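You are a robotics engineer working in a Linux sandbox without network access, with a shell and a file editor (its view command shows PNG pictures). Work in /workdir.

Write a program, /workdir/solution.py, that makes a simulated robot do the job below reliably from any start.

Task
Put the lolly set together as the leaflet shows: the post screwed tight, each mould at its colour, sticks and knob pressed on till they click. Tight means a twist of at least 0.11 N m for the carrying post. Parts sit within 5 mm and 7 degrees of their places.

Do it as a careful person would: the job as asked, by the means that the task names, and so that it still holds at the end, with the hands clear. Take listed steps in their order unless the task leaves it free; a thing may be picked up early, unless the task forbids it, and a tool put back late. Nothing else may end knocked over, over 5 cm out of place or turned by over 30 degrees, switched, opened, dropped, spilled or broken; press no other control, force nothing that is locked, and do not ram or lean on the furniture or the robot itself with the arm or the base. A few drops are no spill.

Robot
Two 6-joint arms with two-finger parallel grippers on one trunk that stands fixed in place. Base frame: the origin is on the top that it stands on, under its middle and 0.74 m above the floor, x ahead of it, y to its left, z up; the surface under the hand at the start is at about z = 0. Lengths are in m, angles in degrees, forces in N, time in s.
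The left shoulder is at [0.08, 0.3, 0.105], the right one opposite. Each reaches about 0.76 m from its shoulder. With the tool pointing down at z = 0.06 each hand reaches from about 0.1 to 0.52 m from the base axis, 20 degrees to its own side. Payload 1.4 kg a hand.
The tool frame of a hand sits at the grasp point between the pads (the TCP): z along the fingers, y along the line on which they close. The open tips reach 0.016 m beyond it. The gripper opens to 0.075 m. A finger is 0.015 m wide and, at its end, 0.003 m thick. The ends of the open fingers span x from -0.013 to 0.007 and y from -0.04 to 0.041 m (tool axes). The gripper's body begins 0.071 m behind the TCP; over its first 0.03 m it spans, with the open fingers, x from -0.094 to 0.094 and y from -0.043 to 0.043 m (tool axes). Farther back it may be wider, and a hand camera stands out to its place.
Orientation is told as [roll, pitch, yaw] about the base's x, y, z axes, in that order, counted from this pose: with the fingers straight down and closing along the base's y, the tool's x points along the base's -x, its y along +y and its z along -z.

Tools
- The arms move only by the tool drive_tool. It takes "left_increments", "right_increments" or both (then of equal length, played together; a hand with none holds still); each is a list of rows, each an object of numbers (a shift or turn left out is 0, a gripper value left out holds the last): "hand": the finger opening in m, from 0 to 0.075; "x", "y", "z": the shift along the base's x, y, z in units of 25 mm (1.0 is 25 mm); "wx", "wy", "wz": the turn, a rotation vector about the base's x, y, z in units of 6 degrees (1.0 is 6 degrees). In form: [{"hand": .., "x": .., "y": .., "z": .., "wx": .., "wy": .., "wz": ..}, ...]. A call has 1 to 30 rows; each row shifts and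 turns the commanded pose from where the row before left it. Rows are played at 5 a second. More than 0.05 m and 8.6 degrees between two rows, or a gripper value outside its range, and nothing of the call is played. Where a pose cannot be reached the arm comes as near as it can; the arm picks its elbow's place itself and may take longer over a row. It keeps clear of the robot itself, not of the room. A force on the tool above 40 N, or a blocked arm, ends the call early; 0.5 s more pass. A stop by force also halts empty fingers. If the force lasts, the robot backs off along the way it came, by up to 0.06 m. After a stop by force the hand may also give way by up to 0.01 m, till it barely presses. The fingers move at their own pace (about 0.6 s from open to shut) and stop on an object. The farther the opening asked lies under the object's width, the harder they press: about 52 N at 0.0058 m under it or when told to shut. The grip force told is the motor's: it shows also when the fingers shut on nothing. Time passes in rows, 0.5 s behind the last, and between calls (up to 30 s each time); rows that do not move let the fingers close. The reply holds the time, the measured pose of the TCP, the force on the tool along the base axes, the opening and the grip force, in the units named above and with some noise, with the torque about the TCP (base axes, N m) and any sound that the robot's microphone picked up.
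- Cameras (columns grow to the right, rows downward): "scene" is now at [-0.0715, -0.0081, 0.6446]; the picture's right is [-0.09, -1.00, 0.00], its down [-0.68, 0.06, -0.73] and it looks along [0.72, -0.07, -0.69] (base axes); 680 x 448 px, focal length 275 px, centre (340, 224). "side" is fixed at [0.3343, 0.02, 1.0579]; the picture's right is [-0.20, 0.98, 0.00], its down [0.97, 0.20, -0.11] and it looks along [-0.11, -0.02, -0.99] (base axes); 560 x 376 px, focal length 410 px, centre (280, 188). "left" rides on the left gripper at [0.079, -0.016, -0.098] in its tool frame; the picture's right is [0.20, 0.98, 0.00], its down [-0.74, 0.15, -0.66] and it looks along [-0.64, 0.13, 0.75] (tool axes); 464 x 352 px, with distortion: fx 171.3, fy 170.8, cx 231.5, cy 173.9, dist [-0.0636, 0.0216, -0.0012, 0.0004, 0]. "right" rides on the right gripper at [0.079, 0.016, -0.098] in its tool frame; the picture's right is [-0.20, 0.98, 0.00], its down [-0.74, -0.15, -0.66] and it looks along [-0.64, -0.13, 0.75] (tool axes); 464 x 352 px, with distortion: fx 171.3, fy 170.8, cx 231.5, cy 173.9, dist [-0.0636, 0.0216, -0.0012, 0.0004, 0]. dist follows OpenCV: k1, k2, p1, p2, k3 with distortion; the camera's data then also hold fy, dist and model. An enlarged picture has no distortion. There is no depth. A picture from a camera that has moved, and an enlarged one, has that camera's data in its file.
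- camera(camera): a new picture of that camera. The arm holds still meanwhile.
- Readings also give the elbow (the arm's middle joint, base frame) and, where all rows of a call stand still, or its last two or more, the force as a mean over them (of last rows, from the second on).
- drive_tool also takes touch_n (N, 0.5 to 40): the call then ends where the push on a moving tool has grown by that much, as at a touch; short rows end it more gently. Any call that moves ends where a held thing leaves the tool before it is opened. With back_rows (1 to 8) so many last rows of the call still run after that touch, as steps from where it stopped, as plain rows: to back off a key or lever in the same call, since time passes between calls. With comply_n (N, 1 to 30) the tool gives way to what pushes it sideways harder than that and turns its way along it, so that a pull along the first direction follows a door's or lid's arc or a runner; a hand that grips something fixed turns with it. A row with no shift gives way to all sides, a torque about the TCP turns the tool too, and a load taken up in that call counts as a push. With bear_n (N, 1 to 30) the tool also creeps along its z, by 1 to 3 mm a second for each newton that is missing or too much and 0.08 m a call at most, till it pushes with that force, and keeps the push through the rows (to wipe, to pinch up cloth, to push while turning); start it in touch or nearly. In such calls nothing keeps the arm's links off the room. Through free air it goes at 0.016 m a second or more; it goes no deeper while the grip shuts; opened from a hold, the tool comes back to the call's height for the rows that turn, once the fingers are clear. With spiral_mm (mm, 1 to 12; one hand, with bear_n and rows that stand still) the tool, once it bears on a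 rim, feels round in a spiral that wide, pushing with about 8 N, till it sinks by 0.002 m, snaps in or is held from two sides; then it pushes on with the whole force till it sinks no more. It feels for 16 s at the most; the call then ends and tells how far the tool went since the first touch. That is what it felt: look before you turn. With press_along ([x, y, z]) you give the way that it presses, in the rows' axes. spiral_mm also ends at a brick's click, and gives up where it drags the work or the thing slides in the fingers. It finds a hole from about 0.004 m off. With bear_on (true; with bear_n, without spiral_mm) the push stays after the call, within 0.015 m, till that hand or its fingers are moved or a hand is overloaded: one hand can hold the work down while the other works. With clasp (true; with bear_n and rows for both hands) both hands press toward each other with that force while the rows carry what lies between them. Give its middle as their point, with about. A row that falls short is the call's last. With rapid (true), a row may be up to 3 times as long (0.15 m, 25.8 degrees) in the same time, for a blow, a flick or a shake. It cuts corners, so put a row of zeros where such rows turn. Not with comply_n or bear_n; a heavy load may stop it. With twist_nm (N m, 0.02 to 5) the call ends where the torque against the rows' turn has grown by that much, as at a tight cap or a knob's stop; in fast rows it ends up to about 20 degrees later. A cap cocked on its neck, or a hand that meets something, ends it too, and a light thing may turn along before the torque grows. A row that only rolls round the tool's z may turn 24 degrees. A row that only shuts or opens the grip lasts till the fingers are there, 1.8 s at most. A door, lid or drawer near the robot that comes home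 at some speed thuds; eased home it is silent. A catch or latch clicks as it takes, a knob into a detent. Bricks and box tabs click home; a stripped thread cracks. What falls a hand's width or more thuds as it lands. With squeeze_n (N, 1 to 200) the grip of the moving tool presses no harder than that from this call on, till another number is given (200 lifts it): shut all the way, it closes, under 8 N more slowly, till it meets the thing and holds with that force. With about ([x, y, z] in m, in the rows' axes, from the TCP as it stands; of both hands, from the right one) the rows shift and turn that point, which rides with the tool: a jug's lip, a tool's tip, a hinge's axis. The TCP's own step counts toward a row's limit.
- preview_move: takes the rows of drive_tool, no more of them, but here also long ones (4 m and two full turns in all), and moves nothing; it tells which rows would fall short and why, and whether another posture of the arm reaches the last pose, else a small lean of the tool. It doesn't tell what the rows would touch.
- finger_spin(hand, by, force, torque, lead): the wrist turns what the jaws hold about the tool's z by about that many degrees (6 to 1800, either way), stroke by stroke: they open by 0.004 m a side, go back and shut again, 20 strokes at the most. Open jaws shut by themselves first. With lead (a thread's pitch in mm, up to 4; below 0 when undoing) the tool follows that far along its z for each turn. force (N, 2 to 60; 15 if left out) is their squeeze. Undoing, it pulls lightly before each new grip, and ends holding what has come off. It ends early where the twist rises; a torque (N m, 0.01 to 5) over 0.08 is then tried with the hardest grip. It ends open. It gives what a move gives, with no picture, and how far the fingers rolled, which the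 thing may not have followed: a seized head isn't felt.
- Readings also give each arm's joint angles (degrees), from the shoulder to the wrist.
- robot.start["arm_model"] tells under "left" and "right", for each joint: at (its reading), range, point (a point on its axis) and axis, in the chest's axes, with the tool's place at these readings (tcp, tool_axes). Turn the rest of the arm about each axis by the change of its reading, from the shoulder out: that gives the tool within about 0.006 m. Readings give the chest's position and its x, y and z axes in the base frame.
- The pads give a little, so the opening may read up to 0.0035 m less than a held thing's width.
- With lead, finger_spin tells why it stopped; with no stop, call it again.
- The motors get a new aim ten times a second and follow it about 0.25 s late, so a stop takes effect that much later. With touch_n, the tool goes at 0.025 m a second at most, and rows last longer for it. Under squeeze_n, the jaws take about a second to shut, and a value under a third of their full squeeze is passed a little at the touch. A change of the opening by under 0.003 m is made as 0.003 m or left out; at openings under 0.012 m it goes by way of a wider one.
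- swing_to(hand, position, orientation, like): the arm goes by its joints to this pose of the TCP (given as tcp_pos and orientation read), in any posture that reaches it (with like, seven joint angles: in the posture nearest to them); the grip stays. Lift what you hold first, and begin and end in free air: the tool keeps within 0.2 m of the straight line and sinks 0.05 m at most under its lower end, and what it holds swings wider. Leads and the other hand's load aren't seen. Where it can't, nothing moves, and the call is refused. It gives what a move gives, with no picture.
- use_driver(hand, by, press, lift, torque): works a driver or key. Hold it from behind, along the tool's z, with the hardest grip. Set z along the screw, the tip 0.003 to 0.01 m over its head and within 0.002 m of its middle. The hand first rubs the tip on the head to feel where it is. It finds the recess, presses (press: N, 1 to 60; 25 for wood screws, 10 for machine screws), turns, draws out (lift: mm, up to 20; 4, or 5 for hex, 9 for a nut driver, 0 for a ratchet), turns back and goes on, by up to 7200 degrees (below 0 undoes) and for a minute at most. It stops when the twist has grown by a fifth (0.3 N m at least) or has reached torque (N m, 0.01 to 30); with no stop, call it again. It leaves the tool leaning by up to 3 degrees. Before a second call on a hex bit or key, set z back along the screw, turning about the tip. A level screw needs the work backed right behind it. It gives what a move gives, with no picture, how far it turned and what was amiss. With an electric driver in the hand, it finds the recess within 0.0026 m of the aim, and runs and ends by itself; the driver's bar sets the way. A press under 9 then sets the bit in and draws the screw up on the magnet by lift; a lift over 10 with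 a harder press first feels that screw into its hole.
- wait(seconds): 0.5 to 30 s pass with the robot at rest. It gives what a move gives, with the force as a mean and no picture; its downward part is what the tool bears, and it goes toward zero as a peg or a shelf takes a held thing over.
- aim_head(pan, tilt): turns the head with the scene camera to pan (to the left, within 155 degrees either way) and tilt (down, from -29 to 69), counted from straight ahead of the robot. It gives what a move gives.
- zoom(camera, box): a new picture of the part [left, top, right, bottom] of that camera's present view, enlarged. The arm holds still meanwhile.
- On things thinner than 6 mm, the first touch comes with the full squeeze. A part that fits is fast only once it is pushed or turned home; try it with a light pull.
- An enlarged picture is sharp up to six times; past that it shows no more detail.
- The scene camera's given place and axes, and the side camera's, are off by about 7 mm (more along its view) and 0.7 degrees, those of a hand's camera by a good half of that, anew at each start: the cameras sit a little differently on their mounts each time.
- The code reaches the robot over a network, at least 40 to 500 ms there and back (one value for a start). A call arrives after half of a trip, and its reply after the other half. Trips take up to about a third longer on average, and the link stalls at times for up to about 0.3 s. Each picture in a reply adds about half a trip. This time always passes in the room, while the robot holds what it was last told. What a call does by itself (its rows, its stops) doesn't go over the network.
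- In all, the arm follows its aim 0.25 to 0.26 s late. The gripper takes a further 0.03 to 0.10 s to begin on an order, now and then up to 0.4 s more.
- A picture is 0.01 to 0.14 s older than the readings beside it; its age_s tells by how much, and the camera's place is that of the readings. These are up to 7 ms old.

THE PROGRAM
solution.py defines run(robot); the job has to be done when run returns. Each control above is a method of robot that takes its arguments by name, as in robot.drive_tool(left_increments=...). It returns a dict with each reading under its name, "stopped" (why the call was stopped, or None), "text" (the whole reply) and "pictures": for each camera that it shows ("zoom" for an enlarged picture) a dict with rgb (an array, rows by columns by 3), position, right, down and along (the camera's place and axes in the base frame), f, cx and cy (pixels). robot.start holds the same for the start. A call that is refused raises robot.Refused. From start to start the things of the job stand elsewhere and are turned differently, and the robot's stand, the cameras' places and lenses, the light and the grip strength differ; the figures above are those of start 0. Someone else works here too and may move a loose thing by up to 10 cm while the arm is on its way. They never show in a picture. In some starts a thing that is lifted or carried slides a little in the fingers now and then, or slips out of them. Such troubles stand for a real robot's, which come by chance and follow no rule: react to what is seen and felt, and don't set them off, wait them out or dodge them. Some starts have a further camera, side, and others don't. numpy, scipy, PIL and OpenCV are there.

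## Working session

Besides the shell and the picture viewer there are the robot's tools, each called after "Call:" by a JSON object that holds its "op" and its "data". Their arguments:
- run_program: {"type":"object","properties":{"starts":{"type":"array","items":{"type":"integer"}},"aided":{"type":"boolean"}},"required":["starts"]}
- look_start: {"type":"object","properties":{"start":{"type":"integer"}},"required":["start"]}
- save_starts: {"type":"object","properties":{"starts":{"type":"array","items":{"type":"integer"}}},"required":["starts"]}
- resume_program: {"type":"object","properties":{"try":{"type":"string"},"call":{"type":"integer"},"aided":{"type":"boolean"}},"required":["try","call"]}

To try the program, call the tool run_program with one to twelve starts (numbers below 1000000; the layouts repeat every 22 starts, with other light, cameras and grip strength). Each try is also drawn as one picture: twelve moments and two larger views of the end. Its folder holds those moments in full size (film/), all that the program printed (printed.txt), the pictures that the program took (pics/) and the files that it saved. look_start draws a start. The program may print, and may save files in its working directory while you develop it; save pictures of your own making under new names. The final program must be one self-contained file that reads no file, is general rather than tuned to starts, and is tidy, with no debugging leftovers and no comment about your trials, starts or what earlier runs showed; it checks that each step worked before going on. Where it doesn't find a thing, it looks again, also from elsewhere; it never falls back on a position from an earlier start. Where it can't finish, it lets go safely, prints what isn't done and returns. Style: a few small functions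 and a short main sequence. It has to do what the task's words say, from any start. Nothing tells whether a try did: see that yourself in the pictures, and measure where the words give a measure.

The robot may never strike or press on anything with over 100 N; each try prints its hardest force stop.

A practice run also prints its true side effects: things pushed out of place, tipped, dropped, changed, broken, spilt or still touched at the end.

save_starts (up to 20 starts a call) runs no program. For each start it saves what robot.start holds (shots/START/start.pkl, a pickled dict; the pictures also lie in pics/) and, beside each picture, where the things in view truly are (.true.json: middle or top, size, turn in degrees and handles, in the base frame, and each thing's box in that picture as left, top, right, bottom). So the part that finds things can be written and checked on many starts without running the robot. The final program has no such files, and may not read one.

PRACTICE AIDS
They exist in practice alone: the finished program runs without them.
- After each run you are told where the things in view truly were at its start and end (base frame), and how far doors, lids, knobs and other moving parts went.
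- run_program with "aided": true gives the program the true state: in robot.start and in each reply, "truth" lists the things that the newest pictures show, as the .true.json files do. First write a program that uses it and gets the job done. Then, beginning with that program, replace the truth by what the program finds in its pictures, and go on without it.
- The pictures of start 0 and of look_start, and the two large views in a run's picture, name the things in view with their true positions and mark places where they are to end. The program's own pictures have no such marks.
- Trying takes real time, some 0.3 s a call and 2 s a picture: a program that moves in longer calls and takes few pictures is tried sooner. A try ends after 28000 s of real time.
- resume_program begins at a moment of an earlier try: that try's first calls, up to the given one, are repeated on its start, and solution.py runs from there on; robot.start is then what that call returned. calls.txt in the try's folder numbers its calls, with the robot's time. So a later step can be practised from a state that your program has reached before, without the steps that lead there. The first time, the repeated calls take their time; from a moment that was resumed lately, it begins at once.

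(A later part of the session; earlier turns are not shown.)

Call:
{"op": "run_program", "data": {"starts": [47,49,55,57,51,58,28,37,39,41,42,43], "aided": true}}

```text
start 47: the program ran to its end; ended at 1712 s after 737 calls; force stops 0; side effects: none; picture: runs/027_start47/film.png
truly, at the start (base frame, m): lolly stand middle [0.366, 0.015, 0.023], turned 177.0 degrees; red lolly mould middle [0.392, 0.265, 0.049], turned -94.0 degrees; orange lolly mould middle [0.308, 0.197, 0.049], turned -94.0 degrees; yellow lolly mould middle [0.397, 0.339, 0.049], turned -94.0 degrees; green lolly mould middle [0.312, 0.27, 0.049], turned -94.0 degrees; blue lolly mould middle [0.387, 0.191, 0.049], turned -94.0 degrees; purple lolly mould middle [0.317, 0.344, 0.049], turned -94.0 degrees; carrying post middle [0.45, -0.304, 0.072], turned -88.0 degrees; ball knob middle [0.447, -0.214, 0.056], turned -88.0 degrees; red lolly stick middle [0.246, -0.398, 0.02], turned -11.0 degrees; orange lolly stick middle [0.368, -0.335, 0.056], turned -88.0 degrees; yellow lolly stick middle [0.283, -0.19, 0.056], turned -88.0 degrees; green lolly stick middle [0.365, -0.261, 0.056], turned -88.0 degrees; blue lolly stick middle [0.285, -0.264, 0.056], turned -88.0 degrees; purple lolly stick middle [0.363, -0.187, 0.056], turned -88.0 degrees; tall drainer middle [0.37, -0.261, 0.032], turned -88.0 degrees
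truly, at the end (base frame, m): lolly stand middle [0.266, 0.029, 0.023], turned 148.0 degrees; red lolly mould middle [0.307, -0.043, 0.05], turned -32.0 degrees; orange lolly mould middle [0.245, -0.006, 0.05], turned -32.0 degrees; yellow lolly mould middle [0.184, 0.032, 0.05], turned -32.0 degrees; green lolly mould middle [0.311, 0.27, 0.049], turned -94.0 degrees; blue lolly mould middle [0.386, 0.191, 0.049], turned -94.0 degrees; purple lolly mould middle [0.316, 0.344, 0.049], turned -94.0 degrees; carrying post middle [0.266, 0.029, 0.102], turned -72.0 degrees; ball knob middle [0.266, 0.029, 0.182], turned -87.0 degrees; red lolly stick middle [0.256, -0.419, 0.021], turned -3.0 degrees; orange lolly stick middle [0.246, -0.007, 0.086], turned -32.0 degrees; yellow lolly stick middle [0.185, 0.032, 0.086], turned -32.0 degrees; green lolly stick middle [0.373, -0.26, 0.056], turned -86.0 degrees; blue lolly stick middle [0.293, -0.266, 0.056], turned -86.0 degrees; purple lolly stick middle [0.367, -0.186, 0.056], turned -86.0 degrees; nutcracker lever middle [0.22, -0.584, 0.369], turned to -0.0 degrees (shut 0.0, open 87.0)
truly, parts that move: nutcracker lever turns from 0 (shut) to 87 (open) degrees: -0 at the start, -0 to -0 on the way, -0 at the end
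Looking again, because the fingers missed the red stick
Looking again, because the fingers missed the red stick
Looking again, because there is no way to take the red stick anywhere
Looking again, because there is no way to take the red stick anywhere
Looking again, because there is no way to take the red stick anywhere
Looking again, because there is no way to take the red stick anywhere
Looking again, because there is no way to take the red stick anywhere
Looking again, because there is no way to take the red stick anywhere
Looking again, because there is no way to take the red stick anywhere
too many troubles

start 49: the program ran to its end; ended at 2949 s after 1256 calls; force stops 0; side effects: none; picture: runs/027_start49/film.png
truly, at the start (base frame, m): lolly stand middle [0.326, -0.056, 0.023], turned 4.0 degrees; red lolly mould middle [0.346, 0.169, 0.049], turned -92.0 degrees; orange lolly mould middle [0.263, 0.097, 0.049], turned -92.0 degrees; yellow lolly mould middle [0.348, 0.243, 0.049], turned -92.0 degrees; green lolly mould middle [0.266, 0.171, 0.049], turned -92.0 degrees; blue lolly mould middle [0.343, 0.095, 0.049], turned -92.0 degrees; purple lolly mould middle [0.268, 0.245, 0.049], turned -92.0 degrees; carrying post middle [0.398, -0.36, 0.072], turned -90.0 degrees; ball knob middle [0.398, -0.27, 0.056], turned -90.0 degrees; red lolly stick middle [0.149, -0.414, 0.02], turned -118.0 degrees; orange lolly stick middle [0.315, -0.389, 0.056], turned -90.0 degrees; yellow lolly stick middle [0.235, -0.241, 0.056], turned -90.0 degrees; green lolly stick middle [0.315, -0.315, 0.056], turned -90.0 degrees; blue lolly stick middle [0.235, -0.315, 0.056], turned -90.0 degrees; purple lolly stick middle [0.315, -0.241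, 0.056], turned -90.0 degrees; tall drainer middle [0.32, -0.315, 0.032], turned -90.0 degrees
truly, at the end (base frame, m): lolly stand middle [0.385, -0.073, 0.023], turned -75.0 degrees; red lolly mould middle [0.404, 0.008, 0.05], turned 105.0 degrees; orange lolly mould middle [0.424, -0.061, 0.05], turned 105.0 degrees; yellow lolly mould middle [0.443, -0.131, 0.05], turned 105.0 degrees; green lolly mould middle [0.328, -0.014, 0.05], turned -75.0 degrees; blue lolly mould middle [0.347, -0.083, 0.05], turned -74.0 degrees; purple lolly mould middle [0.365, -0.153, 0.05], turned -75.0 degrees; carrying post middle [0.385, -0.073, 0.102], turned -160.0 degrees; ball knob middle [0.385, -0.073, 0.182], turned -119.0 degrees; red lolly stick middle [0.404, 0.009, 0.086], turned -74.0 degrees; orange lolly stick middle [0.424, -0.061, 0.086], turned 105.0 degrees; yellow lolly stick middle [0.443, -0.13, 0.086], turned 105.0 degrees; green lolly stick middle [0.328, -0.015, 0.086], turned -75.0 degrees; blue lolly stick middle [0.347, -0.083, 0.086], turned -74.0 degrees; purple lolly stick middle [0.365, -0.153, 0.086], turned -74.0 degrees; coffee beans jar middle [0.35, -0.59, 0.22], turned 90.0 degrees
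Looking again, because the yellow stick is not where it was
Looking again, because the stand has moved
The blue stick is all the way down under the full push, though no click was heard.
Looking again, because the green mould is not where it was
Looking again, because the green mould has still to be found
The lolly set is put together.

start 55: the simulator could not run this start; take another

start 57: the program ran to its end; ended at 2670 s after 1003 calls; force stops 0; side effects: none; picture: runs/027_start57/film.png
truly, at the start (base frame, m): lolly stand middle [0.325, -0.046, 0.023], turned -32.0 degrees; red lolly mould middle [0.351, 0.213, 0.049], turned -94.0 degrees; orange lolly mould middle [0.267, 0.144, 0.049], turned -94.0 degrees; yellow lolly mould middle [0.356, 0.286, 0.049], turned -94.0 degrees; green lolly mould middle [0.271, 0.217, 0.049], turned -94.0 degrees; blue lolly mould middle [0.347, 0.139, 0.049], turned -94.0 degrees; purple lolly mould middle [0.276, 0.291, 0.049], turned -94.0 degrees; carrying post middle [0.396, -0.342, 0.072], turned -89.0 degrees; ball knob middle [0.395, -0.252, 0.056], turned -89.0 degrees; red lolly stick middle [0.147, -0.422, 0.02], turned -104.0 degrees; orange lolly stick middle [0.314, -0.372, 0.056], turned -89.0 degrees; yellow lolly stick middle [0.231, -0.226, 0.056], turned -89.0 degrees; green lolly stick middle [0.312, -0.298, 0.056], turned -89.0 degrees; blue lolly stick middle [0.232, -0.3, 0.056], turned -89.0 degrees; purple lolly stick middle [0.311, -0.224, 0.056], turned -89.0 degrees; tall drainer middle [0.317, -0.298, 0.032], turned -89.0 degrees
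truly, at the end (base frame, m): lolly stand middle [0.289, -0.014, 0.023], turned -22.0 degrees; red lolly mould middle [0.237, 0.05, 0.05], turned 158.0 degrees; orange lolly mould middle [0.303, 0.024, 0.05], turned 158.0 degrees; yellow lolly mould middle [0.37, -0.003, 0.05], turned 158.0 degrees; green lolly mould middle [0.207, -0.025, 0.05], turned 158.0 degrees; blue lolly mould middle [0.274, -0.05, 0.05], turned -22.0 degrees; purple lolly mould middle [0.341, -0.077, 0.05], turned 158.0 degrees; carrying post middle [0.289, -0.014, 0.102], turned -16.0 degrees; ball knob middle [0.289, -0.014, 0.182], turned -48.0 degrees; red lolly stick middle [0.238, 0.05, 0.086], turned -23.0 degrees; orange lolly stick middle [0.303, 0.024, 0.086], turned 159.0 degrees; yellow lolly stick middle [0.37, -0.002, 0.086], turned 159.0 degrees; green lolly stick middle [0.208, -0.025, 0.086], turned -22.0 degrees; blue lolly stick middle [0.274, -0.05, 0.086], turned -21.0 degrees; purple lolly stick middle [0.341, -0.077, 0.086], turned 158.0 degrees; coffee beans jar middle [0.35, -0.59, 0.22], turned 90.0 degrees
The lolly set is put together.

start 51: the program ran to its end; ended at 38 s after 27 calls; force stops 0; side effects: none; picture: runs/027_start51/film.png
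truly, at the start (base frame, m): lolly stand middle [0.311, -0.021, 0.023], turned -175.0 degrees; red lolly mould middle [0.388, 0.226, 0.049], turned -80.0 degrees; orange lolly mould middle [0.322, 0.139, 0.049], turned -80.0 degrees; yellow lolly mould middle [0.374, 0.299, 0.049], turned -80.0 degrees; green lolly mould middle [0.309, 0.212, 0.049], turned -80.0 degrees; blue lolly mould middle [0.401, 0.153, 0.049], turned -80.0 degrees; purple lolly mould middle [0.275, 0.37, 0.044], turned -52.0 degrees; carrying post middle [0.426, -0.329, 0.072], turned -99.0 degrees; ball knob middle [0.44, -0.24, 0.056], turned -99.0 degrees; red lolly stick middle [0.261, -0.334, 0.056], turned -99.0 degrees; orange lolly stick middle [0.34, -0.346, 0.056], turned -99.0 degrees; yellow lolly stick middle [0.283, -0.187, 0.056], turned -99.0 degrees; green lolly stick middle [0.351, -0.272, 0.056], turned -99.0 degrees; blue lolly stick middle [0.272, -0.261, 0.056], turned -99.0 degrees; purple lolly stick middle [0.362, -0.199, 0.056], turned -99.0 degrees; tall drainer middle [0.356, -0.273, 0.032], turned -99.0 degrees
truly, at the end (base frame, m): lolly stand middle [0.311, -0.021, 0.023], turned -175.0 degrees; red lolly mould middle [0.388, 0.226, 0.049], turned -80.0 degrees; orange lolly mould middle [0.322, 0.139, 0.049], turned -80.0 degrees; yellow lolly mould middle [0.374, 0.299, 0.049], turned -80.0 degrees; green lolly mould middle [0.309, 0.212, 0.049], turned -80.0 degrees; blue lolly mould middle [0.401, 0.153, 0.049], turned -80.0 degrees; purple lolly mould middle [0.275, 0.37, 0.044], turned -52.0 degrees; carrying post middle [0.426, -0.329, 0.072], turned -99.0 degrees; ball knob middle [0.44, -0.24, 0.056], turned -99.0 degrees; red lolly stick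 middle [0.261, -0.334, 0.056], turned -99.0 degrees; orange lolly stick middle [0.34, -0.346, 0.056], turned -99.0 degrees; yellow lolly stick middle [0.283, -0.187, 0.056], turned -99.0 degrees; green lolly stick middle [0.351, -0.272, 0.056], turned -99.0 degrees; blue lolly stick middle [0.272, -0.261, 0.056], turned -99.0 degrees; purple lolly stick middle [0.362, -0.199, 0.056], turned -99.0 degrees; coffee beans jar middle [0.4, -0.54, 0.22], turned 90.0 degrees
Looking again, because the stand is nowhere to be seen
Looking again, because the stand is nowhere to be seen
Looking again, because the stand is nowhere to be seen
Looking again, because the stand is nowhere to be seen
Looking again, because the stand is nowhere to be seen
Looking again, because the stand is nowhere to be seen
Looking again, because the stand is nowhere to be seen
Looking again, because the stand is nowhere to be seen
Looking again, because the stand is nowhere to be seen
too many troubles

start 58: the program ran to its end; ended at 2374 s after 1039 calls; force stops 0; side effects: none; picture: runs/027_start58/film.png
truly, at the start (base frame, m): lolly stand middle [0.335, 0.013, 0.023], turned -100.0 degrees; red lolly mould middle [0.399, 0.267, 0.049], turned -94.0 degrees; orange lolly mould middle [0.314, 0.199, 0.049], turned -94.0 degrees; yellow lolly mould middle [0.405, 0.34, 0.049], turned -94.0 degrees; green lolly mould middle [0.319, 0.272, 0.049], turned -94.0 degrees; blue lolly mould middle [0.394, 0.193, 0.049], turned -94.0 degrees; purple lolly mould middle [0.325, 0.346, 0.049], turned -94.0 degrees; carrying post middle [0.448, -0.31, 0.072], turned -90.0 degrees; ball knob middle [0.448, -0.22, 0.056], turned -90.0 degrees; red lolly stick middle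 [0.285, -0.339, 0.056], turned -90.0 degrees; orange lolly stick middle [0.365, -0.339, 0.056], turned -90.0 degrees; yellow lolly stick middle [0.227, -0.142, 0.02], turned -79.0 degrees; green lolly stick middle [0.365, -0.265, 0.056], turned -90.0 degrees; blue lolly stick middle [0.285, -0.265, 0.056], turned -90.0 degrees; purple lolly stick middle [0.365, -0.191, 0.056], turned -90.0 degrees; tall drainer middle [0.37, -0.265, 0.032], turned -90.0 degrees
truly, at the end (base frame, m): lolly stand middle [0.303, 0.008, 0.023], turned -42.0 degrees; red lolly mould middle [0.276, 0.086, 0.05], turned 138.0 degrees; orange lolly mould middle [0.33, 0.038, 0.05], turned 138.0 degrees; yellow lolly mould middle [0.383, -0.01, 0.05], turned 138.0 degrees; green lolly mould middle [0.222, 0.025, 0.05], turned -42.0 degrees; blue lolly mould middle [0.276, -0.022, 0.05], turned -42.0 degrees; purple lolly mould middle [0.33, -0.071, 0.05], turned 138.0 degrees; carrying post middle [0.303, 0.008, 0.102], turned 54.0 degrees; ball knob middle [0.303, 0.008, 0.182], turned 20.0 degrees; red lolly stick middle [0.276, 0.086, 0.086], turned 139.0 degrees; orange lolly stick middle [0.329, 0.039, 0.086], turned 139.0 degrees; yellow lolly stick middle [0.382, -0.01, 0.086], turned -42.0 degrees; green lolly stick middle [0.223, 0.025, 0.086], turned -43.0 degrees; blue lolly stick middle [0.277, -0.023, 0.086], turned -42.0 degrees; purple lolly stick middle [0.331, -0.071, 0.086], turned -41.0 degrees; coffee beans jar middle [0.4, -0.54, 0.22], turned 90.0 degrees
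The lolly set is put together.

start 28: the program ran to its end; ended at 2593 s after 948 calls; force stops 0; side effects: none; picture: runs/027_start28/film.png
truly, at the start (base frame, m): lolly stand middle [0.387, -0.023, 0.023], turned -10.0 degrees; red lolly mould middle [0.39, 0.264, 0.049], turned -88.0 degrees; orange lolly mould middle [0.313, 0.188, 0.049], turned -88.0 degrees; yellow lolly mould middle [0.388, 0.338, 0.049], turned -88.0 degrees; green lolly mould middle [0.31, 0.262, 0.049], turned -88.0 degrees; blue lolly mould middle [0.393, 0.191, 0.049], turned -88.0 degrees; purple lolly mould middle [0.308, 0.336, 0.049], turned -88.0 degrees; carrying post middle [0.426, -0.331, 0.072], turned -101.0 degrees; ball knob middle [0.444, -0.243, 0.056], turned -101.0 degrees; red lolly stick middle [0.261, -0.327, 0.056], turned -101.0 degrees; orange lolly stick middle [0.339, -0.343, 0.056], turned -101.0 degrees; yellow lolly stick middle [0.29, -0.182, 0.056], turned -101.0 degrees; green lolly stick middle [0.354, -0.27, 0.056], turned -101.0 degrees; blue lolly stick middle [0.275, -0.255, 0.056], turned -101.0 degrees; purple lolly stick middle [0.368, -0.198, 0.056], turned -101.0 degrees; tall drainer middle [0.359, -0.271, 0.032], turned -101.0 degrees
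truly, at the end (base frame, m): lolly stand middle [0.24, 0.03, 0.023], turned -38.0 degrees; red lolly mould middle [0.207, 0.106, 0.05], turned 142.0 degrees; orange lolly mould middle [0.264, 0.062, 0.05], turned 142.0 degrees; yellow lolly mould middle [0.322, 0.018, 0.05], turned 142.0 degrees; green lolly mould middle [0.158, 0.042, 0.05], turned -38.0 degrees; blue lolly mould middle [0.216, -0.002, 0.05], turned -38.0 degrees; purple lolly mould middle [0.272, -0.046, 0.05], turned -38.0 degrees; carrying post middle [0.24, 0.03, 0.102], turned -81.0 degrees; ball knob middle [0.24, 0.03, 0.182], turned -171.0 degrees; red lolly stick middle [0.207, 0.106, 0.086], turned 143.0 degrees; orange lolly stick middle [0.264, 0.063, 0.086], turned 143.0 degrees; yellow lolly stick middle [0.321, 0.018, 0.086], turned 142.0 degrees; green lolly stick middle [0.159, 0.041, 0.086], turned -38.0 degrees; blue lolly stick middle [0.216, -0.003, 0.086], turned -37.0 degrees; purple lolly stick middle [0.273, -0.046, 0.086], turned -38.0 degrees; coffee beans jar middle [0.4, -0.54, 0.22], turned 90.0 degrees
Looking again, because something is in the stand's way
The lolly set is put together.

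start 37: the program ran to its end; ended at 2843 s after 1038 calls; force stops 0; side effects: none; picture: runs/027_start37/film.png
truly, at the start (base frame, m): lolly stand middle [0.4, -0.011, 0.023], turned -85.0 degrees; red lolly mould middle [0.39, 0.264, 0.049], turned -88.0 degrees; orange lolly mould middle [0.312, 0.188, 0.049], turned -88.0 degrees; yellow lolly mould middle [0.387, 0.338, 0.049], turned -88.0 degrees; green lolly mould middle [0.31, 0.261, 0.049], turned -88.0 degrees; blue lolly mould middle [0.392, 0.19, 0.049], turned -88.0 degrees; purple lolly mould middle [0.307, 0.335, 0.049], turned -88.0 degrees; carrying post middle [0.426, -0.326, 0.072], turned -97.0 degrees; ball knob middle [0.438, -0.237, 0.056], turned -97.0 degrees; red lolly stick middle [0.261, -0.334, 0.056], turned -97.0 degrees; orange lolly stick middle [0.34, -0.344, 0.056], turned -97.0 degrees; yellow lolly stick middle [0.28, -0.187, 0.056], turned -97.0 degrees; green lolly stick middle [0.35, -0.271, 0.056], turned -97.0 degrees; blue lolly stick middle [0.27, -0.26, 0.056], turned -97.0 degrees; purple lolly stick middle [0.359, -0.197, 0.056], turned -97.0 degrees; tall drainer middle [0.355, -0.271, 0.032], turned -97.0 degrees
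truly, at the end (base frame, m): lolly stand middle [0.237, 0.041, 0.023], turned -27.0 degrees; red lolly mould middle [0.191, 0.11, 0.05], turned 153.0 degrees; orange lolly mould middle [0.255, 0.077, 0.05], turned 153.0 degrees; yellow lolly mould middle [0.319, 0.044, 0.05], turned 153.0 degrees; green lolly mould middle [0.155, 0.038, 0.05], turned 153.0 degrees; blue lolly mould middle [0.218, 0.005, 0.05], turned -28.0 degrees; purple lolly mould middle [0.283, -0.028, 0.05], turned 152.0 degrees; carrying post middle [0.237, 0.041, 0.102], turned -25.0 degrees; ball knob middle [0.237, 0.041, 0.182], turned -79.0 degrees; red lolly stick middle [0.19, 0.11, 0.086], turned 153.0 degrees; orange lolly stick middle [0.255, 0.077, 0.086], turned 153.0 degrees; yellow lolly stick middle [0.318, 0.044, 0.086], turned 152.0 degrees; green lolly stick middle [0.155, 0.038, 0.086], turned -27.0 degrees; blue lolly stick middle [0.219, 0.005, 0.086], turned -28.0 degrees; purple lolly stick middle [0.283, -0.028, 0.086], turned -28.0 degrees; coffee beans jar middle [0.4, -0.54, 0.22], turned 90.0 degrees
Looking again, because the yellow mould does not come down where it should
The lolly set is put together.

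start 39: the program ran to its end; ended at 2210 s after 939 calls; force stops 0; side effects: none; picture: runs/027_start39/film.png
truly, at the start (base frame, m): lolly stand middle [0.325, -0.002, 0.023], turned 141.0 degrees; red lolly mould middle [0.392, 0.25, 0.049], turned -90.0 degrees; orange lolly mould middle [0.312, 0.176, 0.049], turned -90.0 degrees; yellow lolly mould middle [0.393, 0.324, 0.049], turned -90.0 degrees; green lolly mould middle [0.312, 0.25, 0.049], turned -90.0 degrees; blue lolly mould middle [0.391, 0.176, 0.049], turned -90.0 degrees; purple lolly mould middle [0.313, 0.324, 0.049], turned -90.0 degrees; carrying post middle [0.424, -0.339, 0.072], turned -100.0 degrees; ball knob middle [0.439, -0.25, 0.056], turned -100.0 degrees; red lolly stick middle [0.258, -0.34, 0.056], turned -100.0 degrees; orange lolly stick middle [0.337, -0.353, 0.056], turned -100.0 degrees; yellow lolly stick middle [0.283, -0.194, 0.056], turned -100.0 degrees; green lolly stick middle [0.35, -0.28, 0.056], turned -100.0 degrees; blue lolly stick middle [0.271, -0.267, 0.056], turned -100.0 degrees; purple lolly stick middle [0.362, -0.207, 0.056], turned -100.0 degrees; tall drainer middle [0.355, -0.281, 0.032], turned -100.0 degrees
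truly, at the end (base frame, m): lolly stand middle [0.333, -0.006, 0.023], turned -24.0 degrees; red lolly mould middle [0.284, 0.06, 0.05], turned 156.0 degrees; orange lolly mould middle [0.349, 0.031, 0.05], turned 156.0 degrees; yellow lolly mould middle [0.416, 0.001, 0.05], turned 156.0 degrees; green lolly mould middle [0.251, -0.013, 0.05], turned -24.0 degrees; blue lolly mould middle [0.316, -0.043, 0.05], turned -24.0 degrees; purple lolly mould middle [0.382, -0.071, 0.05], turned -24.0 degrees; carrying post middle [0.333, -0.006, 0.102], turned 115.0 degrees; ball knob middle [0.333, -0.006, 0.182], turned 152.0 degrees; red lolly stick middle [0.284, 0.06, 0.086], turned 157.0 degrees; orange lolly stick middle [0.349, 0.031, 0.086], turned 157.0 degrees; yellow lolly stick middle [0.417, 0.001, 0.086], turned 156.0 degrees; green lolly stick middle [0.25, -0.013, 0.086], turned -24.0 degrees; blue lolly stick middle [0.315, -0.042, 0.086], turned -24.0 degrees; purple lolly stick middle [0.382, -0.071, 0.086], turned -24.0 degrees; coffee beans jar middle [0.4, -0.54, 0.22], turned 90.0 degrees
The lolly set is put together.

start 41: the program ran to its end; ended at 2090 s after 930 calls; force stops 0; side effects: none; picture: runs/027_start41/film.png
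truly, at the start (base frame, m): lolly stand middle [0.379, -0.035, 0.023], turned 175.0 degrees; red lolly mould middle [0.394, 0.268, 0.049], turned -92.0 degrees; orange lolly mould middle [0.311, 0.197, 0.049], turned -92.0 degrees; yellow lolly mould middle [0.397, 0.342, 0.049], turned -92.0 degrees; green lolly mould middle [0.314, 0.271, 0.049], turned -92.0 degrees; blue lolly mould middle [0.391, 0.194, 0.049], turned -92.0 degrees; purple lolly mould middle [0.317, 0.345, 0.049], turned -92.0 degrees; carrying post middle [0.422, -0.343, 0.072], turned -100.0 degrees; ball knob middle [0.438, -0.255, 0.056], turned -100.0 degrees; red lolly stick middle [0.256, -0.343, 0.056], turned -100.0 degrees; orange lolly stick middle [0.335, -0.357, 0.056], turned -100.0 degrees; yellow lolly stick middle [0.282, -0.197, 0.056], turned -100.0 degrees; green lolly stick middle [0.348, -0.284, 0.056], turned -100.0 degrees; blue lolly stick middle [0.269, -0.27, 0.056], turned -100.0 degrees; purple lolly stick middle [0.361, -0.211, 0.056], turned -100.0 degrees; tall drainer middle [0.353, -0.285, 0.032], turned -100.0 degrees
truly, at the end (base frame, m): lolly stand middle [0.295, -0.004, 0.023], turned -37.0 degrees; red lolly mould middle [0.262, 0.071, 0.05], turned 143.0 degrees; orange lolly mould middle [0.319, 0.029, 0.05], turned 143.0 degrees; yellow lolly mould middle [0.376, -0.015, 0.05], turned 143.0 degrees; green lolly mould middle [0.214, 0.007, 0.05], turned -38.0 degrees; blue lolly mould middle [0.27, -0.036, 0.05], turned -37.0 degrees; purple lolly mould middle [0.328, -0.08, 0.05], turned -37.0 degrees; carrying post middle [0.295, -0.004, 0.102], turned 101.0 degrees; ball knob middle [0.295, -0.004, 0.182], turned 11.0 degrees; red lolly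 stick middle [0.261, 0.072, 0.086], turned 143.0 degrees; orange lolly stick middle [0.318, 0.029, 0.086], turned 143.0 degrees; yellow lolly stick middle [0.376, -0.014, 0.086], turned 143.0 degrees; green lolly stick middle [0.214, 0.006, 0.086], turned -37.0 degrees; blue lolly stick middle [0.27, -0.036, 0.086], turned -37.0 degrees; purple lolly stick middle [0.328, -0.08, 0.086], turned -36.0 degrees; coffee beans jar middle [0.4, -0.54, 0.22], turned 90.0 degrees
The lolly set is put together.

start 42: the program ran to its end; ended at 2143 s after 910 calls; force stops 0; side effects: none; picture: runs/027_start42/film.png
truly, at the start (base frame, m): lolly stand middle [0.388, 0.0, 0.023], turned 52.0 degrees; red lolly mould middle [0.4, 0.259, 0.049], turned -91.0 degrees; orange lolly mould middle [0.319, 0.187, 0.049], turned -91.0 degrees; yellow lolly mould middle [0.401, 0.333, 0.049], turned -91.0 degrees; green lolly mould middle [0.32, 0.261, 0.049], turned -91.0 degrees; blue lolly mould middle [0.399, 0.185, 0.049], turned -91.0 degrees; purple lolly mould middle [0.321, 0.335, 0.049], turned -91.0 degrees; carrying post middle [0.448, -0.31, 0.072], turned -90.0 degrees; ball knob middle [0.448, -0.22, 0.056], turned -90.0 degrees; red lolly stick middle [0.285, -0.339, 0.056], turned -90.0 degrees; orange lolly stick middle [0.365, -0.339, 0.056], turned -90.0 degrees; yellow lolly stick middle [0.285, -0.191, 0.056], turned -90.0 degrees; green lolly stick middle [0.365, -0.265, 0.056], turned -90.0 degrees; blue lolly stick middle [0.285, -0.265, 0.056], turned -90.0 degrees; purple lolly stick middle [0.365, -0.191, 0.056], turned -90.0 degrees; tall drainer middle [0.37, -0.265, 0.032], turned -90.0 degrees
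truly, at the end (base frame, m): lolly stand middle [0.351, -0.008, 0.023], turned -36.0 degrees; red lolly mould middle [0.317, 0.067, 0.05], turned 144.0 degrees; orange lolly mould middle [0.375, 0.025, 0.05], turned 144.0 degrees; yellow lolly mould middle [0.433, -0.018, 0.05], turned 144.0 degrees; green lolly mould middle [0.27, 0.001, 0.05], turned -36.0 degrees; blue lolly mould middle [0.327, -0.041, 0.05], turned -36.0 degrees; purple lolly mould middle [0.385, -0.083, 0.05], turned 144.0 degrees; carrying post middle [0.351, -0.008, 0.102], turned -168.0 degrees; ball knob middle [0.351, -0.008, 0.182], turned -147.0 degrees; red lolly stick middle [0.317, 0.067, 0.086], turned 145.0 degrees; orange lolly stick middle [0.375, 0.025, 0.086], turned 145.0 degrees; yellow lolly stick middle [0.433, -0.018, 0.086], turned 143.0 degrees; green lolly stick middle [0.269, 0.002, 0.086], turned -37.0 degrees; blue lolly stick middle [0.327, -0.041, 0.086], turned -35.0 degrees; purple lolly stick middle [0.385, -0.083, 0.086], turned -36.0 degrees; coffee beans jar middle [0.4, -0.54, 0.22], turned 90.0 degrees
The lolly set is put together.

start 43: the program ran to its end; ended at 2169 s after 941 calls; force stops 0; side effects: none; picture: runs/027_start43/film.png
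truly, at the start (base frame, m): lolly stand middle [0.313, -0.033, 0.023], turned 88.0 degrees; red lolly mould middle [0.393, 0.229, 0.049], turned -88.0 degrees; orange lolly mould middle [0.316, 0.152, 0.049], turned -88.0 degrees; yellow lolly mould middle [0.391, 0.303, 0.049], turned -88.0 degrees; green lolly mould middle [0.313, 0.226, 0.049], turned -88.0 degrees; blue lolly mould middle [0.396, 0.155, 0.049], turned -88.0 degrees; purple lolly mould middle [0.311, 0.3, 0.049], turned -88.0 degrees; carrying post middle [0.435, -0.348, 0.072], turned -98.0 degrees; ball knob middle [0.447, -0.259, 0.056], turned -98.0 degrees; red lolly stick middle [0.27, -0.354, 0.056], turned -98.0 degrees; orange lolly stick middle [0.349, -0.365, 0.056], turned -98.0 degrees; yellow lolly stick middle [0.29, -0.207, 0.056], turned -98.0 degrees; green lolly stick middle [0.359, -0.292, 0.056], turned -98.0 degrees; blue lolly stick middle [0.28, -0.281, 0.056], turned -98.0 degrees; purple lolly stick middle [0.369, -0.218, 0.056], turned -98.0 degrees; tall drainer middle [0.364, -0.292, 0.032], turned -98.0 degrees
truly, at the end (base frame, m): lolly stand middle [0.229, 0.025, 0.023], turned -29.0 degrees; red lolly mould middle [0.185, 0.095, 0.05], turned 151.0 degrees; orange lolly mould middle [0.249, 0.06, 0.05], turned 151.0 degrees; yellow lolly mould middle [0.312, 0.026, 0.05], turned 151.0 degrees; green lolly mould middle [0.147, 0.024, 0.05], turned -29.0 degrees; blue lolly mould middle [0.21, -0.01, 0.05], turned -29.0 degrees; purple lolly mould middle [0.274, -0.045, 0.05], turned -29.0 degrees; carrying post middle [0.229, 0.025, 0.102], turned 157.0 degrees; ball knob middle [0.229, 0.025, 0.182], turned 122.0 degrees; red lolly stick middle [0.184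, 0.095, 0.086], turned 152.0 degrees; orange lolly stick middle [0.249, 0.06, 0.086], turned 152.0 degrees; yellow lolly stick middle [0.311, 0.027, 0.086], turned 152.0 degrees; green lolly stick middle [0.147, 0.024, 0.086], turned -29.0 degrees; blue lolly stick middle [0.21, -0.011, 0.086], turned -30.0 degrees; purple lolly stick middle [0.273, -0.045, 0.086], turned -28.0 degrees; coffee beans jar middle [0.4, -0.54, 0.22], turned 90.0 degrees
Looking again, because there is no free way for the left arm
The lolly set is put together.
```

```bash
cd /workdir && cp -r src src_v027 && cat src/survey.py && head -30 runs/027_start51/log.txt && ls runs/027_start51 | head -30
```

```text
# ---------------------------------------------------------------- finding the things

TABLE = box((0.08, 0.5), (-0.48, 0.44), (0, 0.1))
YAWS = [turn("z", yaw) for yaw in range(0, 360, 15)]
RESTING, LEANING = (10, 10, 0.3, 0.3, 0.3, 12), (20, 20, 20, 20, 20, 20)  # how far off a guess may be


class Head:
    """The scene camera, which stays as it is aimed."""

    def __init__(self, robot):
        self.robot, self.fix, self.white = robot, np.eye(4), 1.0
        robot.aim_head(pan=0, tilt=55)
        self.lens = robot.camera(camera="scene")["pictures"]["scene"]
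        self.white = white_of(self.look(TABLE, 0).rgb)

    def look(self, points, border=0.15):
        box_ = zoom_box(self.lens, self.fix @ camera_frame(self.lens), points, border)
        picture = self.robot.zoom(camera="scene", box=box_)["pictures"]["zoom"]
        return View(picture, self.fix @ camera_frame(picture), self.white)

    def level_on(self, stand):
        """Set the camera's frame right so that the stand lies flat on the table, and give the stand's pose."""
        seen = fit([self.look(apply(stand, STAND.corners))], STAND, "white", stand, (20, 20, 20, 1.5, 1.5, 2)).at
        self.fix = flat(seen) @ inv(seen) @ self.fix
        return flat(seen)


def on_table(point):
    return -0.05 < point[0] < 0.52 and abs(point[1]) < 0.54


def stand_guesses(view):
    """Poses at which the deck's pattern of pockets shows, with the labels' colours the right way round."""
    x, y = np.meshgrid(np.arange(-116, 117, 2), np.arange(-76, 77, 2), indexing="ij")
    holes = sum((np.abs(x - a) < 22) & (np.abs(y - b) < 13) for a, b in POCKETS.values())
    pattern = ((np.abs(x) < 110) & (np.abs(y) < 70) & (holes == 0)).astype(np.float32)
    x, y = np.meshgrid(*[np.arange(-0.36, 0.36, 0.002)] * 2, indexing="ij")
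    found = []
    for yaw in range(0, 180, 4):
        frame = shift(0.3) @ turn("z", yaw)
        top = sample(view.likeness("white"), view.project(apply(frame, np.dstack([x, y, 0 * x + DECK / 1000]))))
        _, score, _, (j, i) = cv2.minMaxLoc(cv2.matchTemplate(top, pattern - pattern.mean(), cv2.TM_CCOEFF))
        found.append((score, frame @ shift(x[i, j] + 0.116, y[i, j] + 0.076)))

    def labelled(at):
        spots = {colour: box(a + np.arange(-12, 13, 6), b * 61 / ROW + np.arange(-4, 5, 2), [DECK]) / 1000
                 for colour, (a, b) in POCKETS.items()}
        return sum(sample(view.likeness(colour), view.project(apply(at, points))[None]).mean()
                   for colour, points in spots.items())

    return [max(at, at @ turn("z", 180), key=labelled) for _, at in sorted(found, key=lambda item: -item[0])[:3]]


def silhouette(view, shape, at, corner, size):
    """The pixels, in a square of the view, of what shows of a shape above the rack that it may hang in."""
    mask = np.zeros((size, size), np.uint8)
    for piece in shape.pieces[:2] if shape is STICK and tilt_of(at) < 20 else shape.pieces:
        outline = cv2.convexHull(np.round((view.project(apply(at, piece)) - corner) * 8).astype(np.int32))
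        cv2.fillConvexPoly(mask, outline, 1, shift=3)
    return mask


def centred(view, pixel, shape, at):
    """The pose, shifted on its level till the shape's middle is seen at the pixel."""
    middle = apply(at, shape.centre)
    return pose(view.on_level(pixel, middle[2]) - middle) @ at


def laid(view, pixel, shape, rest, things):
    """The same for a pose of rest, on the highest top that is seen there, or on the table."""
    for level in (0.064, 0.034, 0.014):
        at = centred(view, pixel, shape, raised(rest, level))
        spot = [*apply(at, shape.centre)[:2], level]
        if any(abs(SHAPES[name].distance(apply(inv(things[name]), [spot]))[0]) < 0.002 for name in RACKS + ["stand"] if name in things):
            return at
    return centred(view, pixel, shape, rest)


def coloured_guesses(view, name, things):
    """Poses at which a part covers a patch of its colour that no other thing explains, the best covers first."""
    kind, found, coloured = kind_of(name), [], (view.likeness(COLOURS[name]) > 0.5).astype(np.uint8)
    for other, at in things.items():
        if other != name and COLOURS[other] == COLOURS[name]:
            taken = silhouette(view, SHAPES[other], at, 0, view.size[0])[:view.size[1]]
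            coloured[cv2.dilate(taken, np.ones((3, 3))) > 0] = 0
    count, labels, stats, middles = cv2.connectedComponentsWithStats(coloured)
    for k in range(1, count):
        place = view.on_level(middles[k], 0.04)
        scale = view.f / np.linalg.norm(place - view.frame[:3, 3])
        if not on_table(place) or not 3.5e-4 < stats[k, cv2.CC_STAT_AREA] / scale ** 2 < 0.012:
            continue
        size = int(3 * kind.shape.radius * scale)
        corner = np.round(middles[k] - size / 2).astype(int)
        patch = np.pad(labels == k, size)[corner[1] + size:corner[1] + 2 * size, corner[0] + size:corner[0] + 2 * size]
        rests = [laid(view, middles[k], kind.shape, rest, things) for rest in kind.rests]
        for rest in rests + [shift(z=kind.slots[0][2, 3])] * (kind.rack not in things):
            for yaw in YAWS[:len(YAWS) // 2 if rest[2, 2] ** 2 > 0.99 else None]:
                at = centred(view, middles[k], kind.shape, yaw @ rest)
                off = np.argwhere(silhouette(view, kind.shape, at, corner, size)).mean(0)[::-1] + corner - middles[k]
                at = centred(view, middles[k] - off, kind.shape, at)
                mask = silhouette(view, kind.shape, at, corner, size) > 0
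                found.append(((mask & patch).sum() / (mask | patch).sum(), at))
    return [at for _, at in sorted(found, key=lambda item: -item[0])]


def knob_guesses(view, things):
    """Poses at which the knob's ball fills a pale circle."""
    radius = 0.017 * view.f / np.linalg.norm(view.on_level(view.middle, 0.04) - view.frame[:3, 3])
    circles = cv2.HoughCircles(np.clip(view.rgb.min(2), 0, 255).astype(np.uint8), cv2.HOUGH_GRADIENT, 1, radius, param1=50,
                               param2=8, minRadius=int(0.7 * radius), maxRadius=int(1.4 * radius) + 1)
    pixels = [p[:2] for p in (circles[0] if circles is not None else [])
              if on_table(view.on_level(p[:2], 0.04)) and view.likeness("white")[int(p[1]), int(p[0])] > 0.4]
    upright, lying = KINDS["knob"].rests
    return [laid(view, pixel, KNOB, rest, things) for pixel in pixels[:10] for rest in [upright] + [yaw @ lying for yaw in YAWS[::2]]]


def rack_guesses(things, rack):
    """Poses at which the parts that stand upright are in the rack's slots, as many of them as may be."""
    parts = [(at[:2, 3] @ (1, 1j), np.array([slot[:2, 3] @ (1, 1j) for slot in kind_of(name).slots])) for name, at in things.items()
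             if name in SEATS and kind_of(name).rack == rack and abs(at[2, 3] - kind_of(name).slots[0][2, 3]) < 0.008]
    ranked, guesses = [], []
    for (a, first), (b, second) in itertools.combinations(parts, 2):
        for s, t in itertools.product(first, second):
            if s != t and abs(abs(a - b) - abs(s - t)) < 0.012:
                spin = np.exp(1j * np.angle((b - a) / (t - s)))
                middle = (a + b - spin * (s + t)) / 2
                misses = sum(min(0.02, np.abs(middle + spin * slots - spot).min()) for spot, slots in parts)
                ranked.append((misses, shift(middle.real, middle.imag) @ turn("z", np.angle(spin, deg=True))))
    ranked.sort(key=lambda item: item[0])
    for misses, at in ranked:
        if misses < ranked[0][0] + 0.012 and all(np.abs(at - other)[:2].dot((0.1, 0, 0, 1)).max() > 0.015 for other in guesses):
            guesses.append(at)
    return guesses


def guesses_for(cell, view, name):
    """The places made for a thing, and the poses at which the view seems to show it."""
    things = cell.things
    if name not in SEATS:
        around = [shift(*step) @ things[name] for step in box(*[np.arange(-0.09, 0.1, 0.03)] * 2, [0])] if name in things else []
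        return [], (stand_guesses(view) if name == "stand" else rack_guesses(things, name)) + around
    places = cell.slots(name) + ([seat_of(name, things)] if SEATS[name][0] in things else [])
    guesses = knob_guesses(view, things) if name == "knob" else coloured_guesses(view, name, things)

    def over_a_hole(at):
        return tilt_of(at) < 30 and any(np.hypot(*(at - place)[:2, 3]) < 0.02 and (at - place)[2, 3] > 0.004 for place in places)

    return places, [at for at in guesses if not over_a_hole(at)][:None if name == "knob" else 10]


def fit_thing(cell, view, name, at, slack, search=0.008, pivot=None):
    """Fit a thing in a view, leaving out what the other things and the robot hide of it."""
    view.blockers = in_the_way(cell.bodies(name, at), view.frame[:3, 3], SHAPES[name], at)
    pivot = pose(apply(at, SHAPES[name].centre)) if pivot is None else pivot
    return fit([view], SHAPES[name], COLOURS[name], at, slack, pivot, search)


def in_the_way(bodies, eye, shape, at):
    """Those of the bodies that may hide a part of the shape from the eye."""
    sight = apply(at, shape.centre) - eye
    near = []
    for other, place in bodies:
        middle = apply(place, other.centre) - eye
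        share = np.clip(middle @ sight / (sight @ sight), 0, 1)
        if np.linalg.norm(middle - share * sight) < other.radius + share * shape.radius:
            close = other.distance(apply(inv(place), [eye]))[0] < 0.04
            if not (close and other is CAMERA):
                near.append((other, place, 0.0015 if other in (FINGER, PALM) else 0.003 * close))
    return near


def apart(a, b, shape):
    return np.linalg.norm(apply(a, shape.centre) - apply(b, shape.centre))


def locate(cell, camera, wide, name):
    """Search a wide view for a thing and check the best guesses in close ones. Gives the best fit, or None."""
    shape, (places, guesses) = SHAPES[name], guesses_for(cell, wide, name)

    def ranked(view, poses, slack, search):
        fits = [fit_thing(cell, view, name, at, slack, search) for at in poses]
        for found in fits:
            found.bonus = 0.1 * any(np.abs((found.at - place)[:3, 3] / (2, 2, 1)).max() < 0.003 for place in places)
        fits = [found for found in fits if apply(found.at, shape.corners)[:, 2].min() > -0.006 or name == "stand"]
        return sorted(fits, key=Fit.merit, reverse=True)

    rough, checked = ranked(wide, places + guesses, RESTING, 0.008 if name in SEATS else 0.02), []
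    rough.sort(key=lambda found: not (found.bonus and found.share > 0.35))
    for _ in range(3):
        if not rough or any(found.sure() for found in checked):
            break
        near = [found.at for found in rough if apart(found.at, rough[0].at, shape) < 0.05][:8]
        rough = [found for found in rough if apart(found.at, rough[0].at, shape) >= 0.05]
        close = camera.look(apply(near[0], shape.corners), 0.3 if name in SEATS else 0.1)
        fits = ranked(close, near, RESTING, 0.005)
        if name in SEATS and not any(found.sure() for found in fits):
            fits += ranked(close, near, LEANING, 0.008)
        checked += [found for found in fits if found.share > 0.5 and found.count > (25 if name in SEATS else 110)]
    return max(checked, key=Fit.merit, default=None)


def look_around(cell, name, best=None):
    """Search for a thing with the hands' cameras, first where it seems to be, and give its pose."""
    spots = [cell.things[name][:2, 3]] if name in cell.things else []
    spots += [(x, y * side) for side in (-1, 1) for x, y in ((0.3, 0.3), (0.3, 0.05), (0.15, 0.15), (0.15, 0.42))]
    for k, spot in enumerate(spots):
        arm, centre = cell.arms[int(spot[1] < 0)], np.r_[spot, 0.03]
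        for q in viewpoints(arm, cell.room(arm), centre, 1 if k else 3) if arm.calibrated and not arm.holds else []:
            travel(cell, arm, q)
            arm.settle(arm.tool(q), 0.004)
            found = locate(cell, arm, arm.look(centre + box(*[(-0.15, 0.15)] * 2, [0])), name)
            best = max(filter(None, (best, found)), key=Fit.merit, default=None)
            if best and best.sure():
                return best.at
    if best is None:
        raise Trouble("the %s is nowhere to be seen" % name)
    return best.at


def still_there(cell, view, name):
    at = cell.things[name]
    found = fit_thing(cell, view, name, at, (3, 3, 1, 1, 1, 3), 0.0)
    return found.hidden() or found.share > 0.4 and apart(found.at, at, SHAPES[name]) < 0.004


def follow_stand(cell):
    """Note where the stand has slid to, as the scene camera shows it. False if it is not near where it was."""
    at = cell.things["stand"]
    view = cell.head.look(apply(at, STAND.corners))
    found = first_good(fit_thing(cell, view, "stand", at, RESTING, search) for search in (0.0, 0.015))
    if found.share > 0.55 and found.count > 60:
        cell.place("stand", flat(found.at))
        return True
    return found.shown < 60


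def find_stand(cell):
    if "stand" in cell.things and follow_stand(cell):
        return
    found = locate(cell, cell.head, cell.head.look(TABLE, 0), "stand")
    at = found.at if found else look_around(cell, "stand")
    if not any(arm.calibrated for arm in cell.arms):
        at = cell.head.level_on(at)
    if any(name.endswith("mould") for name in cell.seated) and at[:3, 0] @ cell.things["stand"][:3, 0] < 0:
        at = at @ turn("z", 180)
    cell.place("stand", flat(at))


def find_counter(view):
    """The counter begins where the table's colour ends on the right."""
    x, y = np.meshgrid(np.arange(0.14, 0.6, 0.004), np.arange(0.36, -0.56, -0.002), indexing="ij")
    rgb = sample(view.rgb, view.project(np.dstack([x, y, 0 * x])))
    tint = rgb / (rgb.sum(2, keepdims=True) + 1)
    some = tint[:90:3, :360:6].reshape(-1, 3)
    table = some[np.argmax((cdist(some, some) < 0.01).sum(1))]
    unlike = np.percentile(np.linalg.norm(tint - table, axis=2), 8, axis=0)
    return shift(y=y[0, 3 + np.argmax((unlike[6:] - unlike[:-6]) * (y[0, 3:-3] < -0.37))])


def find_racks(cell, wide, racks, parts):
    """Find racks by the parts that stand in their slots, and keep those parts' places as first guesses."""
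    for name in parts:
        if kind_of(name).copies == 2 and kind_of(name).rack in racks:
            others = {other: at for other, at in cell.things.items() if other not in RACKS}
            for at in coloured_guesses(wide, name, others)[:1]:
                cell.things[name] = fit_thing(cell, wide, name, at, RESTING).at
    for name in racks:
        cell.note_found(name, locate(cell, cell.head, wide, name))
    for name in [name for name in parts if name in cell.things]:
        at = cell.things.pop(name)
        cell.things.update({name: slot for slot in cell.slots(name) if apart(slot, at, SHAPES[name]) < 0.015})


def survey(cell):
    """Park the arms and bring the places of all things up to date, as far as the scene camera shows them."""
    for arm in cell.arms:
        park(cell, arm)
    find_stand(cell)
    if cell.seated:
        close = cell.head.look(apply(cell.things["stand"], box((-0.11, 0.11), (-0.07, 0.07), (0, 0.2))), 0)
        cell.seated = [name for name in cell.seated if name not in cell.doubts and still_there(cell, close, name)]
    wide, before = cell.head.look(TABLE, 0), cell.things
    if "counter" not in before:
        before["counter"] = find_counter(wide)
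    lost = [name for name in RACKS + ORDER if name not in cell.seated and not cell.holder(name)
            and (name in cell.doubts or not still_there(cell, wide, name))]
    parts = [name for name in lost if name in SEATS]
    cell.things = {name: at for name, at in before.items() if name not in parts}
    find_racks(cell, wide, [name for name in lost if name in RACKS], parts)
    for name in parts:
        cell.note_found(name, locate(cell, cell.head, wide, name))
    for name in [name for name in parts if name in cell.doubts and len(parts) > 1]:
        cell.note_found(name, locate(cell, cell.head, wide, name))
    cell.things = {**before, **cell.things}
   2.2 #1   slid l z208 [1.0 0.2 -0.6 | -0.3 0.3 -0.1] F[0.7 0.  0.5] M[ 0.01  0.03 -0.01] dq[-0.21 -0.48  0.41 -0.25 -0.39 -0.19] w75.0 push 0
   9.8 #4   slid r z204 [0.9 0.2 -1.8 | 0.1 0.6 0.1] F[ 2.2 -0.3  1.7] M[-0.03  0.03  0.02] dq[ 0.16 -0.61  0.32 -0.25  0.33  0.14] w75.0 push 0
  16.7 #9 > GET_BEARINGS 
  16.7 #9 > FREE_HAND  left:None
  16.7 #9 > FREE_HAND  right:None
  16.7 #11 LOCATE failed stand 6 (311.0 -21.0 0.0 y-175.0 t0.0)
  16.7 #11 > LOOK_AROUND  stand
  16.7 #11 TROUBLE in look_around the stand is nowhere to be seen
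  16.7 #11 > GET_BEARINGS 
  16.7 #11 > FREE_HAND  left:None
  16.7 #11 > FREE_HAND  right:None
  16.7 #13 LOCATE failed stand 6 (311.0 -21.0 0.0 y-175.0 t0.0)
  16.7 #13 > LOOK_AROUND  stand
  16.7 #13 TROUBLE in look_around the stand is nowhere to be seen
  16.7 #13 > GET_BEARINGS 
  16.7 #13 > FREE_HAND  left:None
  16.7 #13 > FREE_HAND  right:None
  16.7 #15 LOCATE failed stand 6 (311.0 -21.0 0.0 y-175.0 t0.0)
  16.7 #15 > LOOK_AROUND  stand
  16.7 #15 TROUBLE in look_around the stand is nowhere to be seen
  16.7 #15 > GET_BEARINGS 
  16.7 #15 > FREE_HAND  left:None
  16.7 #15 > FREE_HAND  right:None
  16.7 #17 LOCATE failed stand 6 (311.0 -21.0 0.0 y-175.0 t0.0)
  16.7 #17 > LOOK_AROUND  stand
  16.7 #17 TROUBLE in look_around the stand is nowhere to be seen
  16.7 #17 > GET_BEARINGS 
  16.7 #17 > FREE_HAND  left:None
  16.7 #17 > FREE_HAND  right:None
  16.7 #19 LOCATE failed stand 6 (311.0 -21.0 0.0 y-175.0 t0.0)
calls.txt
d001_lost_stand.jpg
d002_lost_stand.jpg
d003_lost_stand.jpg
d004_lost_stand.jpg
d005_lost_stand.jpg
d006_lost_stand.jpg
d007_lost_stand.jpg
d008_lost_stand.jpg
d009_lost_stand.jpg
film
film.png
log.txt
pics
printed.txt
solution.py
```

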